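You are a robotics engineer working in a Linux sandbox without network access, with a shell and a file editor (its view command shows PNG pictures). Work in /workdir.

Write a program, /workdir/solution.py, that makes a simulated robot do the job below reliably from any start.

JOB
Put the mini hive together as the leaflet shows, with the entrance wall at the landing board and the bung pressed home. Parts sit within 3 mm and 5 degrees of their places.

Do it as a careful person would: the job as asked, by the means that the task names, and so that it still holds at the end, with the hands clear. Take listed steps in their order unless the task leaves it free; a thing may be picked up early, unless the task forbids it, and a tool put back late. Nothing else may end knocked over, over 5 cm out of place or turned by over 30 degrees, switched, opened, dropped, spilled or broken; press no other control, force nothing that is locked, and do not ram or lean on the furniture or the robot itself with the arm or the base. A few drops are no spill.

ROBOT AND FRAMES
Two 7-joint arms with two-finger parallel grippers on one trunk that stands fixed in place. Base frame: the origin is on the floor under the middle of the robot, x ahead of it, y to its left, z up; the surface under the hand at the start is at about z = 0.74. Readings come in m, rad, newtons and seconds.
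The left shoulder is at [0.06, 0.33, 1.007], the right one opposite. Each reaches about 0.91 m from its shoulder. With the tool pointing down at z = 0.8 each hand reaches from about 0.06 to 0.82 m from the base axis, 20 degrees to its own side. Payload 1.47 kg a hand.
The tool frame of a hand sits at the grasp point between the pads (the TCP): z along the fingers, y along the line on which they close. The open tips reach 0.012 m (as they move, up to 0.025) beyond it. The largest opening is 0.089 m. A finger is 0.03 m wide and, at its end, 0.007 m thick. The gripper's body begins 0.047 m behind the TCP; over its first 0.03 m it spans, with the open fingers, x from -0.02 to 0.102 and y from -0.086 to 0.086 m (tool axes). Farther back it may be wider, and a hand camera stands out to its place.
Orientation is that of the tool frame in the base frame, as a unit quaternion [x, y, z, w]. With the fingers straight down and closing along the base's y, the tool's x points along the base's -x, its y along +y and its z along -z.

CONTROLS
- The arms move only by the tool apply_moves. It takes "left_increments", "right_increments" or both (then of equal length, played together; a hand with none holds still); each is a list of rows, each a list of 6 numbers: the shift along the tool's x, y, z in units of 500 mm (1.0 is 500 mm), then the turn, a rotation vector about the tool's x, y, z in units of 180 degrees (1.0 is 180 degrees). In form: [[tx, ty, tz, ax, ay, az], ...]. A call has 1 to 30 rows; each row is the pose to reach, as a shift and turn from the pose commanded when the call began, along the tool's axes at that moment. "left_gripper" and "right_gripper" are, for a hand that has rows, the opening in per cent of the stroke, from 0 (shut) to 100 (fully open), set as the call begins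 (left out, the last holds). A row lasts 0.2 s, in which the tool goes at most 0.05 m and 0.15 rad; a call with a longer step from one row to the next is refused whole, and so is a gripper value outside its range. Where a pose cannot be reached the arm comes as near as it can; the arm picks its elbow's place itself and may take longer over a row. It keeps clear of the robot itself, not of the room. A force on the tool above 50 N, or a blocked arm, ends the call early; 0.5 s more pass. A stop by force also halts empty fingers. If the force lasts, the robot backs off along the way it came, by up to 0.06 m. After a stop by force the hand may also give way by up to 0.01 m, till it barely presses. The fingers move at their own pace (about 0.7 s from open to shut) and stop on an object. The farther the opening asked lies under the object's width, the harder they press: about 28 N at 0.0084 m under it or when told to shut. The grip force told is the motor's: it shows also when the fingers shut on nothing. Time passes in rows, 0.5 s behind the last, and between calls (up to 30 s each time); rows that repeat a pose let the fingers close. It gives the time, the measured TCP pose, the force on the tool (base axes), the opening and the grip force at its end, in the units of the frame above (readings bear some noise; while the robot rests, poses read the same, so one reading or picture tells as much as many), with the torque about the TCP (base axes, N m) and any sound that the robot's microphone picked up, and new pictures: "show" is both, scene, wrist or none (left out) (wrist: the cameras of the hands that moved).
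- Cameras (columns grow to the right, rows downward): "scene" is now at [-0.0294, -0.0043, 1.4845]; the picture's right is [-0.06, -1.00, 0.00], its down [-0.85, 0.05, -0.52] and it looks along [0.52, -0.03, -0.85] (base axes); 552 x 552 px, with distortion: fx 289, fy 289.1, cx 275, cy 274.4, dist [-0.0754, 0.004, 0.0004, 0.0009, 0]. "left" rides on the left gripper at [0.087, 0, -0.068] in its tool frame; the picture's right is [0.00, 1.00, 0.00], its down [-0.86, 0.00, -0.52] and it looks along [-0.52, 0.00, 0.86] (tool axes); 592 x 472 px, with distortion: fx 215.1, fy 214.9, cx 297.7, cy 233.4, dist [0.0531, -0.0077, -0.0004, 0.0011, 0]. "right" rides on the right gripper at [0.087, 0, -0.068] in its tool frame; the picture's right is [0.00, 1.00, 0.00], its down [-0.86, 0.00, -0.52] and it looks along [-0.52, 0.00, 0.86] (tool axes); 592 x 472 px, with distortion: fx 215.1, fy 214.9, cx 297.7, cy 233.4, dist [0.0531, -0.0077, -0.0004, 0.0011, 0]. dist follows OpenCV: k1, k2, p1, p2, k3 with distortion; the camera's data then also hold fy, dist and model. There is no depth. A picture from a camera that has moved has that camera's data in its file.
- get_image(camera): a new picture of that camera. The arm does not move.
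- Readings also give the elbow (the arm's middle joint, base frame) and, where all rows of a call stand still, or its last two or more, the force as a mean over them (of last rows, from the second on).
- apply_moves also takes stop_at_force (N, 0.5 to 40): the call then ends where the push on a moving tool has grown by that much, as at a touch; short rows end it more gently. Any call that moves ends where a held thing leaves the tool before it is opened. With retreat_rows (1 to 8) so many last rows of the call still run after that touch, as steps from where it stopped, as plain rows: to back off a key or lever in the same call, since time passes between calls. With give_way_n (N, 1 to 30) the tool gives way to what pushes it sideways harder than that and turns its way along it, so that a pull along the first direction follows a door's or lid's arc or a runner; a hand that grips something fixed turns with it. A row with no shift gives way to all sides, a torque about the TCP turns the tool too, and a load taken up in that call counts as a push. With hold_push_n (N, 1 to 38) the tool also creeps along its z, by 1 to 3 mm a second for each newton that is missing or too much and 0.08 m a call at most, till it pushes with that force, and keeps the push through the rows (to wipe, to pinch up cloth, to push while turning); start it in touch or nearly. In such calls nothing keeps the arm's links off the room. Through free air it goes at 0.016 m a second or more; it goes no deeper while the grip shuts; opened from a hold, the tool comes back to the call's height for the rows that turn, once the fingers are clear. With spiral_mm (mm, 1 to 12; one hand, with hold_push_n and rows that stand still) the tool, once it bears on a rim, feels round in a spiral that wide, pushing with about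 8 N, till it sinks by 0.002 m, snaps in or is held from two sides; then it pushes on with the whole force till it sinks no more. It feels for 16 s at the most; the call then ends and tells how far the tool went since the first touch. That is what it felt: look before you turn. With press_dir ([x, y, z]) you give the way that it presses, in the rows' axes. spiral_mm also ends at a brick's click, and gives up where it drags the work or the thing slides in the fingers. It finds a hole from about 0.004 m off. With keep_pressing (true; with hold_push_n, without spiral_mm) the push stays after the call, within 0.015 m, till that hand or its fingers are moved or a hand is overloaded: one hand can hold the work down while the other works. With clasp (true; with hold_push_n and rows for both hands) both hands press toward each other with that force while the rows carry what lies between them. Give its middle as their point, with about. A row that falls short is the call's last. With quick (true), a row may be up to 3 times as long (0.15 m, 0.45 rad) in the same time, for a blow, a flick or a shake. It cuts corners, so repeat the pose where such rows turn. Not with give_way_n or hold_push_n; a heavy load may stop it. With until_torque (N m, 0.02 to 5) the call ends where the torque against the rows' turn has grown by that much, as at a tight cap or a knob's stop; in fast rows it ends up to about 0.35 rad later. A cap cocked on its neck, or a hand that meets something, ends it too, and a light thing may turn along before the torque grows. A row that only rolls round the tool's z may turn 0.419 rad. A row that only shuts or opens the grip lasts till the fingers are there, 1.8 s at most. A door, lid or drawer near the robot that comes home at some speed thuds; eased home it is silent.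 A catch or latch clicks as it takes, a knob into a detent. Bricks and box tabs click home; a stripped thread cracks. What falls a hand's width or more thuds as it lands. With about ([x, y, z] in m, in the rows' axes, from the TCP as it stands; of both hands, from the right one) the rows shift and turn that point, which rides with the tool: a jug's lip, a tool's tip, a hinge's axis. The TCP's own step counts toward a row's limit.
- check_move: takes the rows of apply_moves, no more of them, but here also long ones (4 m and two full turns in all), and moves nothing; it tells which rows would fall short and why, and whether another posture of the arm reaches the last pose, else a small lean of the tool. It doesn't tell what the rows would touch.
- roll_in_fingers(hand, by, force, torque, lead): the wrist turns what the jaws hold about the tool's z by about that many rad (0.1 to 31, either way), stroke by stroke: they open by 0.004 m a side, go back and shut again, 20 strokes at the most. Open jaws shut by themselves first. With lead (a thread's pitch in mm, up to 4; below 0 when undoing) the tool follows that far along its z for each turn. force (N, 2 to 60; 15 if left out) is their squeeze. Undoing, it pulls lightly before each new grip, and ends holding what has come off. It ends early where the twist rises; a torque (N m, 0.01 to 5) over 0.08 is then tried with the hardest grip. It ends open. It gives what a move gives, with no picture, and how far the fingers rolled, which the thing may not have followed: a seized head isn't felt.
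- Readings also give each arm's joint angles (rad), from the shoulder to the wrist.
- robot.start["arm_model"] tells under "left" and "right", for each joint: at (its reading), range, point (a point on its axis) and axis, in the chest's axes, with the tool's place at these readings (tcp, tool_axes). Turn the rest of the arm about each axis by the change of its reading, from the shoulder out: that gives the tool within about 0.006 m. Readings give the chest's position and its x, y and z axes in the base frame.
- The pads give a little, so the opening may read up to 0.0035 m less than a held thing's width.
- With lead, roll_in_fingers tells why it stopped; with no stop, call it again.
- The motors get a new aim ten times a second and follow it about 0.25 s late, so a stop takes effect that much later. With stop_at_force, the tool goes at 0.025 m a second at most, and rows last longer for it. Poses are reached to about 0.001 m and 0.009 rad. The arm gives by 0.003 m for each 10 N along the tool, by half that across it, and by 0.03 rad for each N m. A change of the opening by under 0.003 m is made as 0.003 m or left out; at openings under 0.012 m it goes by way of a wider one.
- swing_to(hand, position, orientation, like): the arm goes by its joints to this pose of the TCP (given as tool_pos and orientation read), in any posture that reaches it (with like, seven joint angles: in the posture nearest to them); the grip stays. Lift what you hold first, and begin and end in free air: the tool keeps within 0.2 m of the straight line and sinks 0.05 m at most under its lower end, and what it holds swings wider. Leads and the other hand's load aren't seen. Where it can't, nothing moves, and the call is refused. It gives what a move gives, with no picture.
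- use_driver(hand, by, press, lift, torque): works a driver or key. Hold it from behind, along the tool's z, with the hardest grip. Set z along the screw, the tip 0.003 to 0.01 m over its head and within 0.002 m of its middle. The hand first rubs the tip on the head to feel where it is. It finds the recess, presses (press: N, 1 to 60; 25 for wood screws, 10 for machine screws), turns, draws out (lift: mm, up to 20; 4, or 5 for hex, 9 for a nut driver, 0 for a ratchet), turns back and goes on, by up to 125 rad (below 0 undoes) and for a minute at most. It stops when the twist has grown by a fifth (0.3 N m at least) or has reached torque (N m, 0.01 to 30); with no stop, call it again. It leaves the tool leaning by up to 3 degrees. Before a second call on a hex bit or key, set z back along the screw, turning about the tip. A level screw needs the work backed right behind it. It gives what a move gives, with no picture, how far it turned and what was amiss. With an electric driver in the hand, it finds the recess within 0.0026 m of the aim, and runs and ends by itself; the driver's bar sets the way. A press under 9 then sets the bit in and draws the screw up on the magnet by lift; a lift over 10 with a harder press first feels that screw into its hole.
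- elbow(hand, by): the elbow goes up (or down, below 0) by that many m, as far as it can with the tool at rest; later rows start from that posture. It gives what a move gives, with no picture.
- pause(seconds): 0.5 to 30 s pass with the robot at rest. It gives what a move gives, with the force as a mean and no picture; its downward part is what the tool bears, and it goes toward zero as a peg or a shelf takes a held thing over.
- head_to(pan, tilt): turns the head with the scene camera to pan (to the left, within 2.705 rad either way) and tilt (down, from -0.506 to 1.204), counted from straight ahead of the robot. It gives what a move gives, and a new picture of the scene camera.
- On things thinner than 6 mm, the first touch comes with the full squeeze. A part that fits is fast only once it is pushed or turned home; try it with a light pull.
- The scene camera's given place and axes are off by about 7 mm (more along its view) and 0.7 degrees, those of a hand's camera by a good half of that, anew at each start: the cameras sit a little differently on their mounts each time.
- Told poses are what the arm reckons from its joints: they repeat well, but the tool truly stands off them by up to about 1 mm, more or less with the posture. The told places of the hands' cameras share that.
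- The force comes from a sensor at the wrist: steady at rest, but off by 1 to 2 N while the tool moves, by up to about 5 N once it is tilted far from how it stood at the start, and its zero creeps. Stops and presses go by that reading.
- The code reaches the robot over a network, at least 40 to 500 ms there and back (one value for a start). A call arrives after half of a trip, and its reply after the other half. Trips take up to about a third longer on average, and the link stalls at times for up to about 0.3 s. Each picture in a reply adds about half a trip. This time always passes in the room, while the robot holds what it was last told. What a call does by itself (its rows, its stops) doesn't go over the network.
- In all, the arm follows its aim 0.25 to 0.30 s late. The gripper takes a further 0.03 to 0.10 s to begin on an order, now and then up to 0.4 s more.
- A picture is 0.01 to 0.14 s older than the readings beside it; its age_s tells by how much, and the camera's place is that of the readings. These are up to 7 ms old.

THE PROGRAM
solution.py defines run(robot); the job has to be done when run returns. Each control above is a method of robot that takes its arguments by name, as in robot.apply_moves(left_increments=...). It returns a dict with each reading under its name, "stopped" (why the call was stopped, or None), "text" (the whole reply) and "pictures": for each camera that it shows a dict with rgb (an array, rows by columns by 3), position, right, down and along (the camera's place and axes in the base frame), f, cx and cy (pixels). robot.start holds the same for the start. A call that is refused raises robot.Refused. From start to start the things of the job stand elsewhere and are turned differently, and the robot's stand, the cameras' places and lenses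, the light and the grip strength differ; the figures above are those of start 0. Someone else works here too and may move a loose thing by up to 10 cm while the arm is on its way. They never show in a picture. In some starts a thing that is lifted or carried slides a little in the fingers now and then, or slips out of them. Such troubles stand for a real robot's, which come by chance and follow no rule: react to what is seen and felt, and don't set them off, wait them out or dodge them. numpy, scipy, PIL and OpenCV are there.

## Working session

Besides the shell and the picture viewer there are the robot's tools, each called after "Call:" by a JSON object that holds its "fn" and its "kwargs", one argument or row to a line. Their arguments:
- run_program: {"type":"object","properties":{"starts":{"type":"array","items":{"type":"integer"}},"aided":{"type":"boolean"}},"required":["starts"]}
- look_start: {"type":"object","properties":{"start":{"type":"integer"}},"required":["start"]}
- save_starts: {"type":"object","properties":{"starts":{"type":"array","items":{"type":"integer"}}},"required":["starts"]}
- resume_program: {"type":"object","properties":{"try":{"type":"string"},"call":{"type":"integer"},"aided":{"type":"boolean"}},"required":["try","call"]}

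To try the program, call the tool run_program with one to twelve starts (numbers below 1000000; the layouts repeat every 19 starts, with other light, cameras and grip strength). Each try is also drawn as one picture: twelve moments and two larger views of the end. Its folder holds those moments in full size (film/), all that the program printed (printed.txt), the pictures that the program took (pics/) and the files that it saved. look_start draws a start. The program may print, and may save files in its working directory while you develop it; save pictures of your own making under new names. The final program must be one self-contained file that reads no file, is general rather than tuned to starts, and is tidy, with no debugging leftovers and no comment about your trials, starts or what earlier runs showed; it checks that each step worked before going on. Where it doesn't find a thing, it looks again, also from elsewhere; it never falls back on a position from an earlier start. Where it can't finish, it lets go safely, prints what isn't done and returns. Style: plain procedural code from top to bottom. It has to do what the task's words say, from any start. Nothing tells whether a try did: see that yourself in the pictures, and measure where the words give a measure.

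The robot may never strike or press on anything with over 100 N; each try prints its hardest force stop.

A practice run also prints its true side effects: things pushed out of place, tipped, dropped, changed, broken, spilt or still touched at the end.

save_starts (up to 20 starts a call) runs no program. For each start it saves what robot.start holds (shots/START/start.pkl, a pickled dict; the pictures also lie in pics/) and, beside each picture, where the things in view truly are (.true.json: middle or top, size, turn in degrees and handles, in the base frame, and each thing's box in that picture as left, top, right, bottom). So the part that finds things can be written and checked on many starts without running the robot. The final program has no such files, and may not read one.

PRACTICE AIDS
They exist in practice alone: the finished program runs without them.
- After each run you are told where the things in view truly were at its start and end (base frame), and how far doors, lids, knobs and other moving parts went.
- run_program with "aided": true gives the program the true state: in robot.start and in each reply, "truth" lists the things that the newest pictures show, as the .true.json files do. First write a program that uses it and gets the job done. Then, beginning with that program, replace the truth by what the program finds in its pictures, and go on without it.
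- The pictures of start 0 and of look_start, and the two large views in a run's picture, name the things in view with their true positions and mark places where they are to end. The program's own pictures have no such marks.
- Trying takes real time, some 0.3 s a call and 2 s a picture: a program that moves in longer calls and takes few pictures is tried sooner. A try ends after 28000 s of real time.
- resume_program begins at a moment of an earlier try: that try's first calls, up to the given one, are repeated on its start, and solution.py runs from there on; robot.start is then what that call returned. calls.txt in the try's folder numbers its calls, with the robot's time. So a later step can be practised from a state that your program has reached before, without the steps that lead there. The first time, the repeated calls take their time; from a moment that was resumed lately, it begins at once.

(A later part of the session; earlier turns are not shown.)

```bash
cd /workdir; cat src/c_vision.py src/d_search.py
```

```text
# ---------------------------------------------------------------- seeing

def new_view(picture, camera, blockers=()):
    """A picture without distortion, with its camera's told pose and the solids that ride before it."""
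    height, width = picture["rgb"].shape[:2]
    lens = np.array([[picture["f"], 0, picture["cx"]], [0, picture.get("fy", picture["f"]), picture["cy"]], [0, 0, 1]])
    bend = np.array(picture.get("dist", np.zeros(5)), float)
    cols, rows = cv2.initUndistortRectifyMap(lens, bend, None, lens, (width, height), cv2.CV_32FC1)
    image = cv2.remap(picture["rgb"].astype(np.float32), cols, rows, cv2.INTER_CUBIC, borderMode=cv2.BORDER_REPLICATE)
    told = shift(*picture["position"])
    told[:3, :3] = Rotation.from_matrix(np.array([picture["right"], picture["down"], picture["along"]]).T).as_matrix()
    return {"image": image.clip(0, 255), "inside": (cols > 2) & (cols < width - 3) & (rows > 2) & (rows < height - 3),
            "lens": lens, "told": told, "camera": camera, "own": np.eye(4), "blockers": list(blockers)}


def eye_of(world, view):
    return view["told"] @ world["mount"][view["camera"]] @ view["own"]


def project(view, eye, points):
    ahead = (points - eye[:3, 3]) @ eye[:3, :3]
    depth = np.where(ahead[..., 2:] > 0.01, ahead[..., 2:], 1e-6)
    return ahead[..., :2] / depth * view["lens"].diagonal()[:2] + view["lens"][:2, 2]


def in_picture(view, pixels):
    height, width = view["inside"].shape
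    cols = np.rint(pixels[..., 0].clip(0, width - 1)).astype(int)
    rows = np.rint(pixels[..., 1].clip(0, height - 1)).astype(int)
    return view["inside"][rows, cols] & (cols > 0) & (cols < width - 1) & (rows > 0) & (rows < height - 1)


def hidden(origin, points, bodies):
    """Which points lie behind one of the bodies, each given as (solids, pose)."""
    out = np.zeros(len(points), bool)
    for solids, pose in bodies:
        back = np.linalg.inv(pose)
        start, ends = placed(back, origin), placed(back, points)
        for body in solids:
            before = body["planes"][:, :3] @ start + body["planes"][:, 3]
            change = body["planes"][:, :3] @ (ends - start).T
            change[abs(change) < 1e-12] = 1e-12
            crossing = -before[:, None] / change
            enter = np.where(change < 0, crossing, 0).max(0)
            leave = np.where(change > 0, crossing, 1).min(0)
            out |= enter < leave
    return out


def bodies_of(world, leave_out=()):
    return [(t["shape"]["solids"], t["pose"]) for name, t in world["things"].items() if name not in leave_out]


def seen_edges(world, view, name, anywhere=False):
    """The points of a thing's edges that this view shows, in its own frame, and the edges' directions.

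    With anywhere, the picture's border and the fingers before the camera do not count.
    """
    thing, eye = world["things"][name], eye_of(world, view)
    pose, edges = thing["pose"], thing["shape"]["edges"]
    sight = unit(placed(np.linalg.inv(pose), eye[:3, 3]) - edges[:, 0])
    first, second = (edges[:, 2] * sight).sum(1), (edges[:, 3] * sight).sum(1)
    bend = (edges[:, 2] * edges[:, 3]).sum(1)
    shows = (np.maximum(first, second) > 0) & ((bend < 0.9) | (bend > 0.9999) | (first * second < 0))
    edges = edges[shows & (anywhere | in_picture(view, project(view, eye, placed(pose, edges[:, 0]))))]
    outward = unit(edges[:, 2] + edges[:, 3])
    points = placed(pose, edges[:, 0] + 0.4 * MM * outward)
    edges = edges[~hidden(eye[:3, 3], points, bodies_of(world) + ([] if anywhere else view["blockers"]))]
    return edges[:, 0], edges[:, 1]


def edge_pixels(view, eye, pose, points, directions):
    """Where edge points fall in the picture, and the edges' normals there."""
    pixels = project(view, eye, placed(pose, points))
    along = project(view, eye, placed(pose, points + MM * directions)) - pixels
    length = np.linalg.norm(along, axis=-1)
    along = unit(along)
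    return pixels, np.stack([-along[..., 1], along[..., 0]], -1), length


def find_steps(view, pixels, normals, reach):
    """Steps of colour across each edge point: the offsets in pixels and strengths of the four best."""
    offsets = np.arange(-reach - 1.5, reach + 1.6, 0.5)
    along = np.stack([normals[:, 1], -normals[:, 0]], -1)
    profile = 0
    for k in (-2, -1, 0, 1, 2):
        at = (pixels[:, None] + k * along[:, None] + offsets[None, :, None] * normals[:, None]).astype(np.float32)
        profile = profile + cv2.remap(view["image"], at[..., 0], at[..., 1], cv2.INTER_CUBIC) / 5
    slope = np.linalg.norm(profile[:, 4:] + profile[:, 3:-1] - profile[:, 1:-3] - profile[:, :-4], axis=2) / 3
    left, mid, right = slope[:, :-2], slope[:, 1:-1], slope[:, 2:]
    strength = np.where((mid > left) & (mid >= right), mid, 0)
    where = offsets[3:-3] + 0.25 * (left - right) / np.minimum(left - 2 * mid + right, -1e-6)
    best = np.argsort(-strength, axis=1)[:, :4]
    return np.take_along_axis(where, best, 1), np.take_along_axis(strength, best, 1)


def measure(world, view, name, reach):
    """Match a thing's edges with steps of colour within reach pixels."""
    points, directions = seen_edges(world, view, name)
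    pixels, normals, length = edge_pixels(view, eye_of(world, view), world["things"][name]["pose"], points, directions)
    keep = length > 0.25
    if keep.sum() < 5:
        return None
    offsets, strength = find_steps(view, pixels[keep], normals[keep], reach)
    trust = np.clip((strength - 1.5) / 6, 0, 1) * np.sqrt(strength / np.maximum(strength.max(1, keepdims=True), 1e-6))
    return {"view": view, "name": name, "points": points[keep], "normals": normals[keep], "trust": trust,
            "marks": (pixels[keep] * normals[keep]).sum(1, keepdims=True) + offsets,
            "share": np.minimum(length[keep] * 2.5 / 5, 1)}


def misfit(world, match, width):
    """Per edge point: the distance in pixels to the likeliest step, its weight, and its slope in space."""
    view, eye = match["view"], eye_of(world, match["view"])
    points = placed(world["things"][match["name"]]["pose"], match["points"])
    now = (project(view, eye, points) * match["normals"]).sum(1)
    slope = np.stack([((project(view, eye, points + 1e-5 * axis) * match["normals"]).sum(1) - now) / 1e-5 for axis in (X, Y, Z)], 1)
    off = match["marks"] - now[:, None]
    weight = match["trust"] / (1 + (off / width) ** 2) ** 2
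    best = weight.argmax(1)[:, None]
    return np.take_along_axis(off, best, 1)[:, 0], np.take_along_axis(weight, best, 1)[:, 0], points, slope


def twist_slope(pose, points, slope):
    return np.c_[slope @ pose[:3, :3], np.cross(points - pose[:3, 3], slope) @ pose[:3, :3]]


def fit(world, views, doubts, reaches=(5, 3), mounts=(), drifts=()):
    """Move the things named in doubts, each within its doubt, till their edges lie on the pictures'.

    The seats of the cameras named in mounts are found too, and the own error of each (view, doubt) in drifts.
    Returns, per thing, the share of its visible edges that the pictures bear out, and their amount.
    """
    unknowns = [(world["things"][name], "pose", firm) for name, firm in doubts.items()]
    slot = {name: k for k, name in enumerate(doubts)}
    for camera in mounts:
        slot[camera] = len(unknowns)
        unknowns.append((world["mount"], camera, doubt(5, 0.6)))
    for view, firm in drifts:
        slot[id(view)] = len(unknowns)
        unknowns.append((view, "own", firm))
    first = [holder[key].copy() if key == "pose" else np.eye(4) for holder, key, _ in unknowns]
    firmness = block_diag(*[firm for _, _, firm in unknowns])
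    for reach in reaches:
        matches = [m for m in (measure(world, v, name, reach) for v in views for name in doubts) if m]
        for width in np.geomspace(reach * 0.7, max(reach * 0.25, 0.7), 5):
            normal = firmness.copy()
            pull = -firmness @ np.concatenate([twist_between(a, holder[key]) for a, (holder, key, _) in zip(first, unknowns)])
            for match in matches:
                off, weight, points, slope = misfit(world, match, width)
                rows, slots = [twist_slope(world["things"][match["name"]]["pose"], points, slope)], [slot[match["name"]]]
                for key in (match["view"]["camera"], id(match["view"])):
                    if key in slot:
                        rows.append(-twist_slope(eye_of(world, match["view"]), points, slope))
                        slots.append(slot[key])
                rows, index = np.hstack(rows), np.concatenate([6 * k + np.arange(6) for k in slots])
                weighted = rows * (weight * match["share"] / width ** 2)[:, None]
                normal[np.ix_(index, index)] += weighted.T @ rows
                pull[index] += weighted.T @ off
            for (holder, key, _), step in zip(unknowns, np.linalg.solve(normal, pull).reshape(-1, 6)):
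                holder[key] = holder[key] @ twist_pose(step)
    found, total = dict.fromkeys(doubts, 0.0), dict.fromkeys(doubts, 0.0)
    for match in matches:
        found[match["name"]] += misfit(world, match, 1.5)[1] @ match["share"]
        total[match["name"]] += match["share"].sum()
    return {name: (found[name] / max(total[name], 1.0), total[name]) for name in doubts}


# ---------------------------------------------------------------- searching

def borne_out(rating, share=0.55, amount=8):
    return rating[0] > share and rating[1] > amount


def edge_maps(view, tolerance):
    """For eight directions: how much more clearly than usual an edge runs within tolerance pixels."""
    image = cv2.GaussianBlur(np.sqrt(view["image"] + 4), (0, 0), 0.9)
    right, down = (cv2.Sobel(image, cv2.CV_32F, dx, 1 - dx, scale=1 / 8) for dx in (1, 0))
    steps = [np.linalg.norm(right * np.cos(a) + down * np.sin(a), axis=2) for a in np.arange(8) * np.pi / 8]
    disc = cv2.getStructuringElement(cv2.MORPH_ELLIPSE, (2 * tolerance + 1,) * 2)
    maps = []
    for k in range(8):
        clear = (steps[k] - 2 * steps[k - 4]).clip(0).astype(np.float32)
        near = cv2.GaussianBlur(cv2.dilate(clear / (clear + 0.15), disc), (0, 0), 0.6 * tolerance)
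        maps.append((near - cv2.blur(near, (41, 41))) * view["inside"])
    return np.array(maps)


def grid(reach, step):
    """Shifts that fill a box of this reach along x, y and z."""
    return step * np.array(list(itertools.product(*(range(-round(r / step), round(r / step) + 1) for r in reach))))


def likely_poses(world, views, name, poses, shifts, tolerance, count):
    """Among all these poses under all these shifts, the few that the pictures' edges bear out best."""
    trial = {"mount": world["mount"], "things": {name: dict(world["things"][name])}}
    scores = np.zeros((len(poses), len(shifts)))
    for view in views:
        maps, eye = edge_maps(view, tolerance), eye_of(world, view)
        for k, pose in enumerate(poses):
            trial["things"][name]["pose"] = pose
            points, directions = seen_edges(trial, view, name, anywhere=True)
            thinned = np.linspace(0, len(points) - 1, min(len(points), 120)).astype(int)
            points, directions = points[thinned], directions[thinned]
            _, normals, length = edge_pixels(view, eye, pose, points, directions)
            turned = np.rint(np.arctan2(normals[:, 1], normals[:, 0]) * 8 / np.pi).astype(int) % 8
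            to_pixels = eye[:3, :3] @ view["lens"].T
            at = ((placed(pose, points) - eye[:3, 3]) @ to_pixels).T.astype(np.float32)[:, None]
            cols, rows, depth = at + (shifts @ to_pixels).T.astype(np.float32)[..., None]
            depth = depth.clip(1e-4)
            cols = (cols / depth + 0.5).clip(0, maps.shape[2] - 1).astype(np.int32)
            rows = (rows / depth + 0.5).clip(0, maps.shape[1] - 1).astype(np.int32)
            scores[k] += maps[turned, rows, cols] @ length.clip(0, 2) / max(length.clip(0, 2).sum(), 1e-6)
    best = []
    for flat in np.argsort(-scores, axis=None)[:400]:
        k, m = np.unravel_index(flat, scores.shape)
        pose = shift(*shifts[m]) @ poses[k]
        if all((abs(twist_between(other, pose)) > np.repeat((0.012, 0.25), 3)).any() for other in best):
            best.append(pose)
        if len(best) == count:
            break
    return best


def fits_from(world, views, name, poses, firm, reach):
    """Fit a thing from each of these poses; gives the ratings with the poses that came of it."""
    thing, results = world["things"][name], []
    for pose in poses:
        thing["pose"] = pose
        results.append((fit(world, views, {name: firm}, (reach, 3))[name], thing["pose"]))
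    return results


def search(world, views, name, poses, shifts, firm, tolerance=2, count=4):
    """Put a thing at the pose that fits the pictures best; returns how well it fits, as fit does."""
    likely = likely_poses(world, views, name, poses, shifts, tolerance, count)
    results = fits_from(world, views, name, likely, firm, 2 * tolerance + 1)
    rating, world["things"][name]["pose"] = max(results, key=lambda r: r[0][0] * r[0][1] / (r[0][1] + 15))
    return rating


def paint_map(world, view, name):
    """Above 0 where a picture shows a part's paint, below 0 where it does not, and 0 where that tells nothing."""
    if PARTS[name][0] not in PAINTS:
        return np.zeros(view["inside"].shape)
    paint, eye = PAINTS[PARTS[name][0]][0], eye_of(world, view)
    hue, saturation, _ = cv2.split(cv2.cvtColor(cv2.GaussianBlur(view["image"] / 255, (0, 0), 1), cv2.COLOR_RGB2HSV))
    rows, cols = np.mgrid[1:hue.shape[0]:3, 1:hue.shape[1]:3]
    ends = placed(eye, np.stack([cols, rows, np.ones_like(cols)], -1).reshape(-1, 3) @ np.linalg.inv(view["lens"]).T)
    unlike = ["hive floor"] + [other for other, (kind, _, _) in PARTS.items() if kind not in PAINTS or PAINTS[kind][0] != paint]
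    covered, taken = (cv2.resize(hidden(eye[:3, 3], ends, bodies_of(world, ["board", name] + left_out) + view["blockers"])
                                 .reshape(rows.shape).astype(np.float32), hue.shape[::-1]) > 0 for left_out in ([], unlike))
    painted = (hue > paint[0]) & (hue < paint[1]) & (saturation > paint[2])
    return np.where(painted, 1.0 * ~taken, -0.6 * ~covered) * view["inside"]


def box_faces(middle, half):
    """Points all over a box, and the outward area that each stands for."""
    points, areas = [], []
    for axis, side in itertools.product(np.eye(3), (-1, 1)):
        counts = np.where((axis > 0) | (half == half.min()), 1, 5)
        face = np.array(list(itertools.product(*((2 * np.arange(n) + 1) / n - 1 for n in counts)))) + side * axis
        points += list(middle + face * half)
        areas += [4 * side * axis * half.prod() / half / len(face)] * len(face)
    return np.array(points), np.array(areas)


def pixels_of(view, eye, poses, points):
    """For many poses at once: the columns, rows and depths of a thing's points."""
    to_pixels = (view["lens"] @ np.linalg.inv(eye)[:3] @ poses).astype(np.float32)
    cols, rows, depth = (to_pixels[..., :3] @ points.T.astype(np.float32) + to_pixels[..., 3:]).transpose(1, 0, 2)
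    depth = depth.clip(0.05)
    return cols / depth, rows / depth, depth


def pick(maps, cols, rows, *layers):
    return maps[(*layers, (rows + 0.5).clip(0, maps.shape[-2] - 1).astype(int), (cols + 0.5).clip(0, maps.shape[-1] - 1).astype(int))]


def edge_support(view, eye, poses, edges, steps):
    """For many poses at once: how well a picture's edges bear each one out."""
    seen_from = np.linalg.inv(poses)[:, :3] @ eye[:, 3]
    cols, rows, _ = pixels_of(view, eye, poses, edges[:, 0])
    to_cols, to_rows, _ = pixels_of(view, eye, poses, edges[:, 0] + MM * edges[:, 1])
    turned = np.rint(np.arctan2(to_cols - cols, rows - to_rows) * 8 / np.pi).astype(int) % 8
    shows = np.maximum(*(seen_from @ edges[:, k].T - (edges[:, k] * edges[:, 0]).sum(1) for k in (2, 3))) > 0
    return (pick(steps, cols, rows, turned) * shows).sum(1) / (shows.sum(1) + 10)


def paint_support(view, eye, poses, kind, paint):
    """For many poses at once: how much of a part's paint a picture shows there, less what it lacks."""
    if kind not in PAINTS:
        return np.zeros(len(poses))
    points, areas = box_faces(*np.array(PAINTS[kind][1:]) * MM)
    seen_from = np.linalg.inv(poses)[:, :3] @ eye[:, 3]
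    facing = (seen_from @ areas.T - (areas * points).sum(1)).clip(0) / np.linalg.norm(seen_from, axis=1, keepdims=True)
    return 2 * (pick(paint, *pixels_of(view, eye, poses, points)[:2]) * facing).sum(1) / np.linalg.norm(areas, axis=1).sum()


def tumbled_poses(world, views, paints, name, spot, reach):
    """The likeliest poses of a part that lies anyhow within reach of a spot.

    Random poses that rest on the board or the hive are thinned to the best and scattered again, ever more finely.
    """
    body, kind, dice = world["things"][name]["shape"], PARTS[name][0], np.random.default_rng(0)
    middle, corners = (body["low"] + body["high"]) / 2, corners_of(body["solids"])
    edges = body["edges"][np.linspace(0, len(body["edges"]) - 1, 110).astype(int)]
    hive = world["things"]["hive floor"]["pose"][:3, 3]
    places = np.c_[spot[:2, 3] + dice.uniform(-reach, reach, (60000, 2)), dice.uniform(-0.01, 0.02, 60000)]
    places[::4, 2] = dice.uniform(0, 0.15, 15000)
    quaternions = dice.normal(size=(len(places), 4))
    quaternions[1::4, :2], places[1::4, 2] = 0, 0
    turns = Rotation.from_quat(quaternions)
    for spread in np.geomspace(1, 0.06, 12):
        poses = np.tile(np.eye(4), (len(places), 1, 1))
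        poses[:, :3, :3] = turns.as_matrix()
        poses[:, :2, 3] = places[:, :2] - poses[:, :2, :3] @ middle
        poses[:, 2, 3] = hive[2] + places[:, 2] - (poses[:, 2, :3] @ corners.T).min(1)
        scores = np.zeros(len(poses))
        for view, paint in zip(views, paints):
            scores += edge_support(view, eye_of(world, view), poses, edges, edge_maps(view, round(2 + 5 * spread)))
            scores += paint_support(view, eye_of(world, view), poses, kind, cv2.GaussianBlur(paint, (0, 0), 2 + 4 * spread))
        ceiling = np.where((abs(places[:, :2] - hive[:2]) < (0.1, 0.13)).all(1), 0.15, 0.02)
        scores[(places[:, 2] < -0.012) | (places[:, 2] > ceiling)] = -np.inf
        order, leaders = np.argsort(-scores)[:3000], []
        while len(order) and len(leaders) < 8 + 200 * spread:
            leaders.append(order[0])
            errors = pose_errors(poses[order[:1]].repeat(len(order), 0), poses[order])
            order = order[(np.linalg.norm(errors[:, :3], axis=1) > 0.015) | (np.linalg.norm(errors[:, 3:], axis=1) > 0.3)]
        parents = np.resize(leaders, 12000)
        scatter = spread * (np.arange(len(parents)) >= len(leaders))[:, None]
        places = places[parents] + dice.normal(0, 0.012, (len(parents), 3)) * scatter * (1, 1, 0.5)
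        turns = Rotation.from_rotvec(dice.normal(0, 0.25, (len(parents), 3)) * scatter) * turns[parents]
    return poses[leaders[:8]]


def evidence(result):
    """By how much a fit's edges are borne out more often than not; standing upright counts for a little."""
    (share, amount), pose = result
    return amount * (share - 0.5 + 0.01 * pose[2, 2] + 0.03 * (pose[2, 2] > 0.99999))


def painted_fits(world, views, paints, name, poses, firm):
    """Like fits_from, with a little more for each fit that has the part's paint in it."""
    results = []
    for (share, amount), pose in fits_from(world, views, name, poses, firm, 5):
        painted = np.mean([paint_support(view, eye_of(world, view), pose[None], PARTS[name][0], paint) for view, paint in zip(views, paints)])
        results.append(((share + min(0.4 * painted, 0.08), amount), pose))
    return results


def resting_doubt(name, pose):
    """How far a part may be from the pose in which it was seen at rest."""
    middle = shift(z=SHAPES[PARTS[name][0]]["high"][2] / 2)
    if name == "cork bung":
        return doubt(2, (5, 5, 1), middle)
    return doubt(1.5, 1, middle) if tilted(pose) else doubt((3, 3, 0.7), (0.1, 0.1, 1.5))


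def search_tumbled(world, views, name, rested, spot, reach):
    """Find a part near where it last rested, or else on any side within reach of a spot, but not where another part is."""
    part, ground = world["things"][name], world["things"]["board"]["pose"][2, 3]
    body, paints = part["shape"], [paint_map(world, view, name) for view in views]
    near = likely_poses(world, views, name, [nudged(rested, np.r_[0 * Z, Z * a * DEG]) for a in (-4, 0, 4)], grid((0.03, 0.03, 0), 0.002), 2, 3)
    rating, part["pose"] = max(painted_fits(world, views, paints, name, near, resting_doubt(name, rested)), key=evidence)
    if borne_out(rating, 0.68 if name == "entrance gate" else 0.78, 30):
        return rating
    middle, thin = shift(z=body["high"][2] / 2), np.eye(3)[np.argmin(body["high"] - body["low"])]
    results = painted_fits(world, views, paints, name, tumbled_poses(world, views, paints, name, spot, reach), doubt(5, 5, middle))
    best = max(results, key=evidence)[1] @ middle
    flips = [best @ turn(thin * a * DEG) @ turn(Z * b * DEG) @ np.linalg.inv(middle) for a in (0, 90, 180, 270) for b in (0, 180)]
    results += painted_fits(world, views, paints, name, flips, doubt(5, 5, middle))
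    stands = [upright(pose @ middle, ground + middle[2, 3]) @ np.linalg.inv(middle) for _, pose in sorted(results, key=evidence)[-4:]]
    results += painted_fits(world, views, paints, name, stands, doubt((5, 5, 0.5), (0.03, 0.03, 5)))
    for solids, other in bodies_of(world, ("board", name)):
        results = [r for r in results if np.median(gap_to(solids, placed(np.linalg.inv(other) @ r[1], body["edges"][:, 0]))) > 0.003]
    rating, part["pose"] = max(results, key=evidence, default=((0, 0), spot))
    if PARTS[name][0] == "short wall" and part["pose"][2, 2] < 0:
        part["pose"] = part["pose"] @ middle @ turn(X * np.pi) @ np.linalg.inv(middle)
    return rating


def packed_kit():
    """The work board with the hive floor and the parts in their holders, as one shape."""
    members = [(SHAPES["board"], np.eye(4)), (SHAPES["hive floor"], JIG)]
    members += [(SHAPES[kind], shift(*np.array(holder) * MM)) for kind, holder, _ in PARTS.values() if holder]
    solids = [solid(placed(pose, s["corners"]) / MM) for member, pose in members for s in member["solids"]]
    edges = np.concatenate([member["edges"] + np.outer((1, 0, 0, 0), pose[:3, 3]) for member, pose in members])
    return {"solids": solids, "edges": edges}
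```

```bash
cd /workdir; cat src/e_plan.py
```

```text
# ---------------------------------------------------------------- planning

HANDS = ("left", "right")
SIDE = {"left": 1, "right": -1}
OTHER = {"left": "right", "right": "left"}

# Space that the arms keep out of, in the work board's frame: the table, and what is beside and behind it.
ROOM = [box((-220, 600), both(520), (-80, -10)), box((-10, 600), (-560, -490), (-10, 1200)),
        box((540, 600), both(560), (-10, 1200)),
        solid([(x, y, z) for x, z in ((210, -10), (210, 120), (310, 280), (600, 280), (600, -10)) for y in both(520)])]
KIT_SPACE = [box((-160, 180), (-410, 430), (0, 130))]
# The same for the robot's neck, in the base frame, and for the foot of an arm, counted from its shoulder.
NECK = [box((-200, 20), both(50), (0, 1560))]
FOOT = [drum(((125, -310), (125, -110), (85, 90)))]


def arm_chain(job, hand, angles):
    """For many postures at once: the tool's pose, and a point and the axis of every joint."""
    model = job["arms"][hand]
    frame = np.tile(job["chest"], (len(angles), 1, 1))
    points, axes = [], []
    for k, (point, axis) in enumerate(zip(np.array(model["point"]), unit(np.array(model["axis"])))):
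        points.append(frame[:, :3, :3] @ point + frame[:, :3, 3])
        axes.append(frame[:, :3, :3] @ axis)
        step = np.tile(np.eye(4), (len(angles), 1, 1))
        step[:, :3, :3] = Rotation.from_rotvec(np.outer(angles[:, k] - model["at"][k], axis)).as_matrix()
        step[:, :3, 3] = point - step[:, :3, :3] @ point
        frame = frame @ step
    tool = shift(*model["tcp"])
    tool[:3, :3] = Rotation.from_matrix(np.array(model["tool_axes"]).T).as_matrix()
    return frame @ tool, np.stack(points, 1), np.stack(axes, 1)


def shoulder_of(job, hand):
    return placed(job["chest"], np.array(job["arms"][hand]["point"][0]))


def follow(job, hand, angles, goals, rounds):
    """Bring postures to the goals by the least joint motion, as the arm itself does."""
    for _ in range(rounds):
        tools, points, axes = arm_chain(job, hand, angles)
        slopes = np.concatenate([np.cross(axes, tools[:, None, :3, 3] - points), axes], 2)
        square = slopes.transpose(0, 2, 1) @ slopes + 2e-5 * np.eye(6)
        step = (slopes @ np.linalg.solve(square, pose_errors(tools, goals)[..., None]))[..., 0]
        angles = angles + step / np.maximum(1, abs(step).max(1, keepdims=True) / 0.3)
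    return angles


def postures_for(job, hand, goals):
    """Elbow-up postures for each goal, with the elbow swung to several sides. Also gives each one's goal."""
    swings = (-0.6, -0.2, 0.2, 0.6)
    index = np.repeat(np.arange(len(goals)), len(swings))
    model, swing = job["arms"][hand], np.tile(swings, len(goals))
    toward = goals[index, :3, 3] - 0.25 * goals[index, :3, 2] - shoulder_of(job, hand)
    sense = np.sign(model["axis"][0][2])
    angles = np.zeros((len(index), 7)) + (0, 0.3, 0, 1.7, 0, 1.2, 0)
    angles[:, 0], angles[:, 2] = sense * np.arctan2(toward[:, 1], toward[:, 0]) + 1.5 * swing, -1.5 * swing
    tools, _, axes = arm_chain(job, hand, angles)
    wanted = goals[index, :3, 0]
    angles[:, 6] = np.arctan2((np.cross(tools[:, :3, 0], wanted) * axes[:, 6]).sum(1), (tools[:, :3, 0] * wanted).sum(1))
    angles = follow(job, hand, angles, goals[index], 20)
    angles[:, ::2] = (angles[:, ::2] + np.pi) % (2 * np.pi) - np.pi
    return angles, index


def on_board(job, points):
    return placed(np.linalg.inv(job["world"]["things"]["board"]["pose"]), points)


def room_gap(job, hand, points):
    """How far each point is from the room, the trunk and the other arm."""
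    tool, joints, _ = (v[0] for v in arm_chain(job, OTHER[hand], np.array([job["reading"][OTHER[hand] + "_joint angles"]])))
    bones = [joints[0], joints[3], joints[5], placed(tool, -0.1 * Z), placed(tool, CAMERA_SPOT), placed(tool, -0.03 * Z)]
    arm = np.concatenate([np.linspace(a, b, 6) for a, b in zip(bones, bones[1:])])
    to_arm = np.linalg.norm(points[..., None, :] - arm, axis=-1).min(-1) - 0.07
    to_foot = gap_to(FOOT, points - shoulder_of(job, OTHER[hand]))
    return np.min([gap_to(ROOM, on_board(job, points)), gap_to(NECK, points), to_arm, to_foot], axis=0)


def strain(job, hand, angles, goals=None):
    """How awkward each posture is: near a joint's end, stretched, twisted, with a low elbow or close to the room.

    With goals, the tool has to be there; without, it has to be well above the kit.
    """
    tools, points, axes = arm_chain(job, hand, angles)
    ranges = np.array(job["arms"][hand]["range"])
    play = np.minimum(angles - ranges[:, 0], ranges[:, 1] - angles).min(1)
    elbow, wrist = points[:, 3], points[:, 5]
    bend = wrist + axes[:, 4] * ((elbow - wrist) * axes[:, 4]).sum(1, keepdims=True)
    links = np.stack([elbow, wrist] + [bend + k * (wrist - bend) for k in (0.1, 0.3, 0.5, 0.75)], 1)
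    gap = np.minimum(room_gap(job, hand, links), gap_to(KIT_SPACE, on_board(job, links))).min(1) - 0.06
    body = np.stack([tools[:, :3] @ (x, 0, z, 1) for x, z in ((0.09, -0.08), (0, -0.1), (0, -0.17), (0, 0))], 1)
    cost = ((0.5 - play).clip(0) / 0.25) ** 2 + ((1.15 - angles[:, 3]).clip(0) / 0.2) ** 2
    cost += ((0.08 - gap).clip(0) / 0.04) ** 2 + ((points[:, 0, 2] + 0.15 - elbow[:, 2]).clip(0) / 0.1) ** 2
    cost += ((abs(angles[:, [0, 2]]).max(1) - 1.9).clip(0) / 0.25) ** 2
    barred = (play < 0.12) | (angles[:, 3] < 0.55) | (gap < 0.015)
    barred |= np.minimum(room_gap(job, hand, body), gap_to(FOOT, body - shoulder_of(job, hand)))[:, :3].min(1) < 0.04
    if goals is None:
        barred |= np.minimum(room_gap(job, hand, body), gap_to(KIT_SPACE, on_board(job, body))).min(1) < 0.05
    else:
        barred |= abs(pose_errors(tools, goals)).max(1) > 0.002
    return np.where(barred, np.inf, cost)


def between(a, b, part):
    """The poses that lie this part of the way from poses a to poses b."""
    errors, out = pose_errors(a, b) * part, a.copy()
    out[:, :3, 3] += errors[:, :3]
    out[:, :3, :3] = Rotation.from_rotvec(errors[:, 3:]).as_matrix() @ a[:, :3, :3]
    return out


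def rehearse(job, hand, angles, cost, starts, ends):
    """Follow straight legs in thought; gives the postures at their ends and the worst strain so far."""
    angles, cost, live = angles.copy(), cost.copy(), np.isfinite(cost)
    if live.any():
        count = int((abs(pose_errors(starts[live], ends[live])) / np.repeat((0.05, 0.2), 3)).max()) + 1
        for k in range(1, count + 1):
            goals = between(starts[live], ends[live], k / count)
            angles[live] = follow(job, hand, angles[live], goals, 4)
            cost[live] = np.maximum(cost[live], strain(job, hand, angles[live], goals))
    return angles, cost


def best_route(job, hand, routes, extra):
    """Of routes of tool poses with extra costs: the best one's cost, its index and its first posture.

    The posture is None where the tool can glide straight to the route's beginning.
    """
    now, count = np.array(job["reading"][hand + "_joint angles"]), len(routes)
    here = np.tile(job["aim"][hand], (count, 1, 1))
    glided, glide_cost = rehearse(job, hand, np.tile(now, (count, 1)), np.zeros(count), here, routes[:, 0])
    swung, index = postures_for(job, hand, routes[:, 0])
    swing_cost = strain(job, hand, swung, routes[index, 0])
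    for part in np.arange(0.1, 1, 0.1):
        swing_cost[np.isinf(strain(job, hand, now + part * (swung - now)))] = np.inf
    first, cost, index = np.r_[glided, swung], np.r_[glide_cost, swing_cost], np.r_[np.arange(count), index]
    angles = first
    for leg in range(1, routes.shape[1]):
        angles, cost = rehearse(job, hand, angles, cost, routes[index, leg - 1], routes[index, leg])
    cost += np.asarray(extra)[index] + 0.15 * np.linalg.norm(first - now, axis=1) + 1.5 * (np.arange(len(first)) >= count)
    best = cost.argmin()
    return cost[best], index[best], first[best] if best >= count else None


def hand_points(opening):
    solids = gripper_solids(opening) + CAMERA_BODY + WRIST_BODY
    return np.concatenate([edges_of(s, 9 * MM)[:, 0] for s in solids] + [corners_of(solids)])


def hand_gaps(tools, opening, bodies):
    """How far the gripper stays from the bodies at each of these tool poses, up to 20 mm."""
    points = np.einsum("nij,pj->npi", tools[:, :3, :3], hand_points(opening)) + tools[:, None, :3, 3]
    gaps = np.full(points.shape[:2], 0.02)
    for solids, pose in bodies:
        local = placed(np.linalg.inv(pose), points)
        corners = corners_of(solids)
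        near = ((local > corners.min(0) - 0.02) & (local < corners.max(0) + 0.02)).all(-1)
        gaps[near] = np.minimum(gaps[near], gap_to(solids, local[near]))
    return gaps.min(1)


def pinch(tip, inward, across, lean, width):
    """The tool's pose with its fingertips at tip (mm), closing along across and leaning about that line from inward."""
    fingers = Rotation.from_rotvec(across * lean).apply(inward)
    tool = shift(*(np.array(tip) * MM - tip_reach(width) * fingers))
    tool[:3, :3] = np.array([np.cross(across, fingers), across, fingers]).T
    return tool


# A hold is the middle of an edge, the way into the part from there, the line on which the fingers close,
# the width there, how deep the fingers may go, and how far off the middle they may go when they lean (mm).
HOLDS = {
    "entrance wall": [((4, 0, 105), -Z, X, 18, (36, 29), (0, 25, 50))],
    "plain long wall": [((-4, 0, 105), -Z, X, 18, (36, 29), (0, 25, 50))],
    "short wall": [((0, 0, 105), -Z, Y, 10, (34, 25), (0, 15, 28))],
    "wax frame": [((0, 0, 94), -Z, Y, 16, (22, 15), (0, 12, 22))],
    "frame feeder": [((0, 0, 94), -Z, Y, 16, (11,), (0, 12, 22))],
    "crown board": [((0, 49.2 * s, 22), -Z, Y, 14, (12,), (0,)) for s in (-1, 1)],
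    "hive roof": [((0, 0, 82), -Z, X, 16, (15,), (0,))],
}
# Holds that serve only to stand a fallen part up again: at its ends, its ledge, its bars or its ears.
EARS = [((62.5 * s, 8 * t, 88), -t * Y, Z, 12, (13,), ()) for s in (-1, 1) for t in (-1, 1)]
SPARE_HOLDS = {
    "entrance wall": [((13, y, 88.5), -X, Z, 19, (7,), ()) for y in (-32, -16, 0, 16, 32)]
    + [((0, 85.6 * s, 40), -s * Y, X, 10, (34,), (0,)) for s in (-1, 1)],
    "plain long wall": [((-13, y, 88.5), X, Z, 19, (7,), ()) for y in (-32, -16, 0, 16, 32)]
    + [((0, 85.6 * s, 40), -s * Y, X, 10, (34,), (0,)) for s in (-1, 1)],
    "short wall": [((55.6 * s, 0, 60), -s * X, Y, 10, (34,), (0, 20)) for s in (-1, 1)],
    "entrance gate": [((2 * s, y, 20), -s * X, Z, 40, (3.2,), (0,)) for s in (-1, 1) for y in (-18, 0, 18)],
    "wax frame": [((41 * s, 10 * t, 48), -t * Y, X, 6, (7,), (0, -12)) for s in (-1, 1) for t in (-1, 1)]
    + [((44 * s, 0, 45), -s * X, Y, 20, (24,), (0,)) for s in (-1, 1)] + EARS,
    "frame feeder": [((44 * s, 0, 45), -s * X, Y, 22, (28,), (0,)) for s in (-1, 1)] + EARS,
}


def grips_at(holds):
    """Grips as (cost, the tool's pose on the part, the way in which it leaves the part, the width between the pads)."""
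    grips, leans = [], (0, 12, -12, 24, -24, 34, -34, 43, -43, 51, -51, 58, -58, 65, -65)
    for edge, inward, across, width, depths, offsets in holds:
        for lean, sense, deep, offset in itertools.product(leans if offsets else (0,), (-1, 1), depths, offsets or (0,)):
            if lean or not offset:
                tip = edge + offset * np.sign(lean) * np.cross(inward, across) + (deep - 16 * np.sin(abs(lean) * DEG)) * inward
                cost = (lean / 20) ** 2 + (offset / 18) ** 2 + 0.1 * (depths[0] - deep)
                grips.append((cost, pinch(tip, inward, sense * across, sense * lean * DEG, width * MM), -inward, width * MM))
    return grips


def grips_for(kind, pose):
    """The grips with which a part that lies at this pose can be set into the hive."""
    grips = grips_at(HOLDS.get(kind, []))
    if kind == "entrance gate":
        if abs(pose[2, 0]) > 0.7:
            grips += grips_at([((2 * s, 0, 22), -s * X, Y, 70, (3.2,), (0, -8)) for s in (-1, 1)])
        for lean, side in itertools.product(np.array((16, 22, 30, 38, 46)) * DEG, (-1, 1)):
            tip = np.array([side * (7.5 - 16 * np.cos(lean)), 0, 24 + 13 * np.tan(lean) - 16 * np.sin(lean)])
            grips.append(((lean / DEG - 26) ** 2 / 100, pinch(tip, -Z, side * Y, -lean, 0.07), Z, 70 * MM))
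    elif kind == "cork bung":
        level = unit(np.cross(Z, pose[2, :3]))
        lines = (level, -level) if pose[2, 2] < np.cos(10 * DEG) else [turn(Z * a * DEG)[:3, 0] for a in range(0, 360, 45)]
        for across, lean, deep in itertools.product(lines, np.arange(-56, 57, 14) * DEG, (11, 8.5)):
            uphill = -np.sign(lean) * turn(across * lean)[:3, :3] @ np.cross(across, Z)
            tip = (19 - deep + 5 * np.sin(abs(lean))) * Z + 10 * uphill
            grips.append((5 * lean ** 2 + 0.8 * (11 - deep), pinch(tip, -Z, across, lean, 0.036), pose[2, :3], 0.036))
    return grips


def seats_of(world, name):
    """Where a part belongs, and the poses in which it fits there just as well."""
    kind, _, place = PARTS[name]
    seat = world["things"]["hive floor"]["pose"] @ shift(*np.array(place) * MM)
    if kind == "cork bung":
        seat = world["things"]["crown board"]["pose"] @ shift(z=1.5 * MM)
        return [seat @ turn(Z * a * DEG) for a in range(0, 360, 45)]
    return [seat] if "wall" in kind and kind != "short wall" else [seat, seat @ turn(Z * np.pi)]


def seat_near(world, name, pose):
    seats = np.array(seats_of(world, name))
    return seats[swivels(pose, seats).argmin()]


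def carry_height(name):
    """The height over the board at which a part's foot clears all that is on its way."""
    return {"entrance gate": 0.06, "cork bung": 0.169, "hive roof": 0.169}.get(name, 0.147)


def travel_height(job):
    """The height over the board at which an empty hand moves about; it is greater once the roof is due."""
    return 0.27 if "cork bung" in job["done"] else 0.22


def at_least(world, pose, height):
    """The pose, raised if need be to this height over the board."""
    return raised(pose, max(world["things"]["board"]["pose"][2, 3] + height - pose[2, 3], 0))


def lift_height(world, name, tool, goal):
    """The TCP's height at which a part can be turned and carried from where it lies to over its goal."""
    part, board = world["things"][name], world["things"]["board"]["pose"]
    x, y = twist_between(board, part["pose"])[:2]
    clear = carry_height(name) if x < -0.04 and abs(y) < 0.07 and goal[2, 2] > 0.99 else max(carry_height(name), 0.147)
    drop = max((pose @ tool)[2, 3] - placed(pose, corners_of(part["shape"]["solids"]))[:, 2].min() for pose in (part["pose"], goal))
    return max(board[2, 3] + clear + drop + 0.025 * tilted(part["pose"]), (part["pose"] @ tool)[2, 3] + 0.04)


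def way_gaps(tools, outs, opening, bodies):
    """How far the gripper stays from the bodies at these poses, and on its way out to those and then up."""
    gaps, aslant = hand_gaps(tools, opening, bodies), (outs - tools)[:, 2, 3] < 0.044
    for poses in ((tools + outs) / 2, outs, raised(outs, 0.04), raised(outs, 0.08)):
        gaps[aslant] = np.minimum(gaps[aslant], hand_gaps(poses[aslant], opening, bodies) + 0.002)
    return gaps


def plan_move(job, name, hand, grips, goals, extra):
    """Choose among grips of one width, goals with extra costs, and the arm's postures. None if there is no way."""
    world, part, width = job["world"], job["world"]["things"][name], grips[0][3]
    lies, tools = part["pose"], np.array([tool for _, tool, _, _ in grips])
    outs = np.array([shift(*0.045 * out) @ tool for _, tool, out, _ in grips])
    others = bodies_of(world, [name]) + [(ROOM, world["things"]["board"]["pose"])]
    clear = np.minimum(way_gaps(lies @ tools, lies @ outs, min(width + 0.014, 0.086), others),
                       hand_gaps(tools, width + 0.008, [(part["shape"]["solids"], np.eye(4))]) + 0.003)
    g, k = np.nonzero(np.outer(clear > 0.0005, np.ones(len(goals))))
    wrists = placed(np.linalg.inv(world["things"]["board"]["pose"]), (goals[k] @ tools[g] @ shift(z=-0.25))[:, :3, 3])
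    chosen = np.random.default_rng(0).permutation(np.flatnonzero(gap_to(KIT_SPACE + ROOM, wrists) > 0.04))[:1000]
    g, k = g[chosen], k[chosen]
    gaps = np.minimum(clear[g], way_gaps(goals[k] @ tools[g], goals[k] @ outs[g], width, others))
    g, k, gaps = g[gaps > 0.0005], k[gaps > 0.0005], gaps[gaps > 0.0005]
    if not len(g):
        return None
    routes = []
    for tool, out, goal in zip(tools[g], outs[g], goals[k]):
        height = lift_height(world, name, tool, goal)
        routes.append([at_least(world, lies @ out, travel_height(job)), lies @ tool, at_height(lies @ tool, height),
                       at_height(goal @ tool, height), goal @ tool, at_least(world, goal @ out, travel_height(job))])
    costs = np.array([grip[0] for grip in grips])[g] + extra[k] + ((0.008 - gaps).clip(0) / 0.004) ** 2
    for balked in job["balked"]:
        offsets = (lies @ tools[g] - balked)[:, :3]
        costs += 12 * (np.linalg.norm(offsets[..., 3], axis=1) < 0.012) * (np.linalg.norm(offsets[..., 2], axis=1) < 0.25)
    cost, best, posture = best_route(job, hand, np.array(routes), costs)
    _, tool, out, _ = grips[g[best]]
    plan = {"cost": cost, "hand": hand, "posture": posture, "entry": routes[best][0], "lift": routes[best][2][2, 3],
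            "tool": tool, "out": out, "width": width, "goal": goals[k[best]]}
    return plan if np.isfinite(cost) else None


def plan_setting_in(job, name, hand):
    lies, seats = job["world"]["things"][name]["pose"], np.array(seats_of(job["world"], name))
    turns = swivels(lies, seats)
    handy = (turns < max(100 * DEG, turns.min() + 0.2)) | tilted(lies)
    return plan_move(job, name, hand, grips_for(PARTS[name][0], lies), seats[handy], turns[handy] ** 2)


def free_rests(world, name):
    """The poses in which a part can stand on a free patch of the board. The thin gate lies flat instead."""
    board, edges = world["things"]["board"]["pose"], world["things"][name]["shape"]["edges"]
    sides = [shift(z=0.002) @ turn(s * Y * np.pi / 2) for s in (-1, 1)] if name == "entrance gate" else [np.eye(4)]
    rests = np.array([shift(*spot) @ turn(Z * a * DEG) @ side
                      for spot in grid((0.16, 0.42, 0), 0.02) for a in range(0, 360, 30) for side in sides])
    points = np.einsum("nij,pj->npi", rests[:, :3, :3], edges[::8, 0]) + rests[:, None, :3, 3]
    free = (abs(points[..., :2]) < (0.175, 0.435)).all((1, 2))
    free[free] = gap_to(SHAPES["board"]["solids"][1:], points[free]).min(1) > 0.005
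    for solids, pose in bodies_of(world, ("board", name)):
        free[free] = gap_to(solids, placed(np.linalg.inv(pose) @ board, points[free])).min(1) > 0.03
    return board @ rests[free]


def plan_standing_up(job, name, hand):
    """Plan to put a part down on the board in such a way that this hand can then set it in."""
    world, kind, part = job["world"], PARTS[name][0], job["world"]["things"][name]
    lies, rests = part["pose"], free_rests(world, name)
    grips = grips_for(kind, lies) + grips_at(SPARE_HOLDS.get(kind, []))
    extra = np.linalg.norm((rests - lies)[:, :3, 3], axis=1) / 0.1 + swivels(lies, rests) ** 2
    extra += np.min([swivels(seat, rests) for seat in seats_of(world, name)], axis=0) ** 2
    for _ in range(30):
        plans = [plan_move(job, name, hand, [grip for grip in grips if grip[3] == width], rests, extra) for width in {grip[3] for grip in grips}]
        plan = min(filter(None, plans), key=lambda plan: plan["cost"], default=None)
        if not plan:
            break
        part["pose"] = plan["goal"]
        onward, part["pose"] = plan_setting_in(job, name, hand), lies
        if onward and onward["cost"] < 18:
            return plan
        unlike = (np.linalg.norm((rests - plan["goal"])[:, :3, 3], axis=1) > 0.06) | (swivels(plan["goal"], rests) > 0.3)
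        rests, extra = rests[unlike], extra[unlike]
    return None
```

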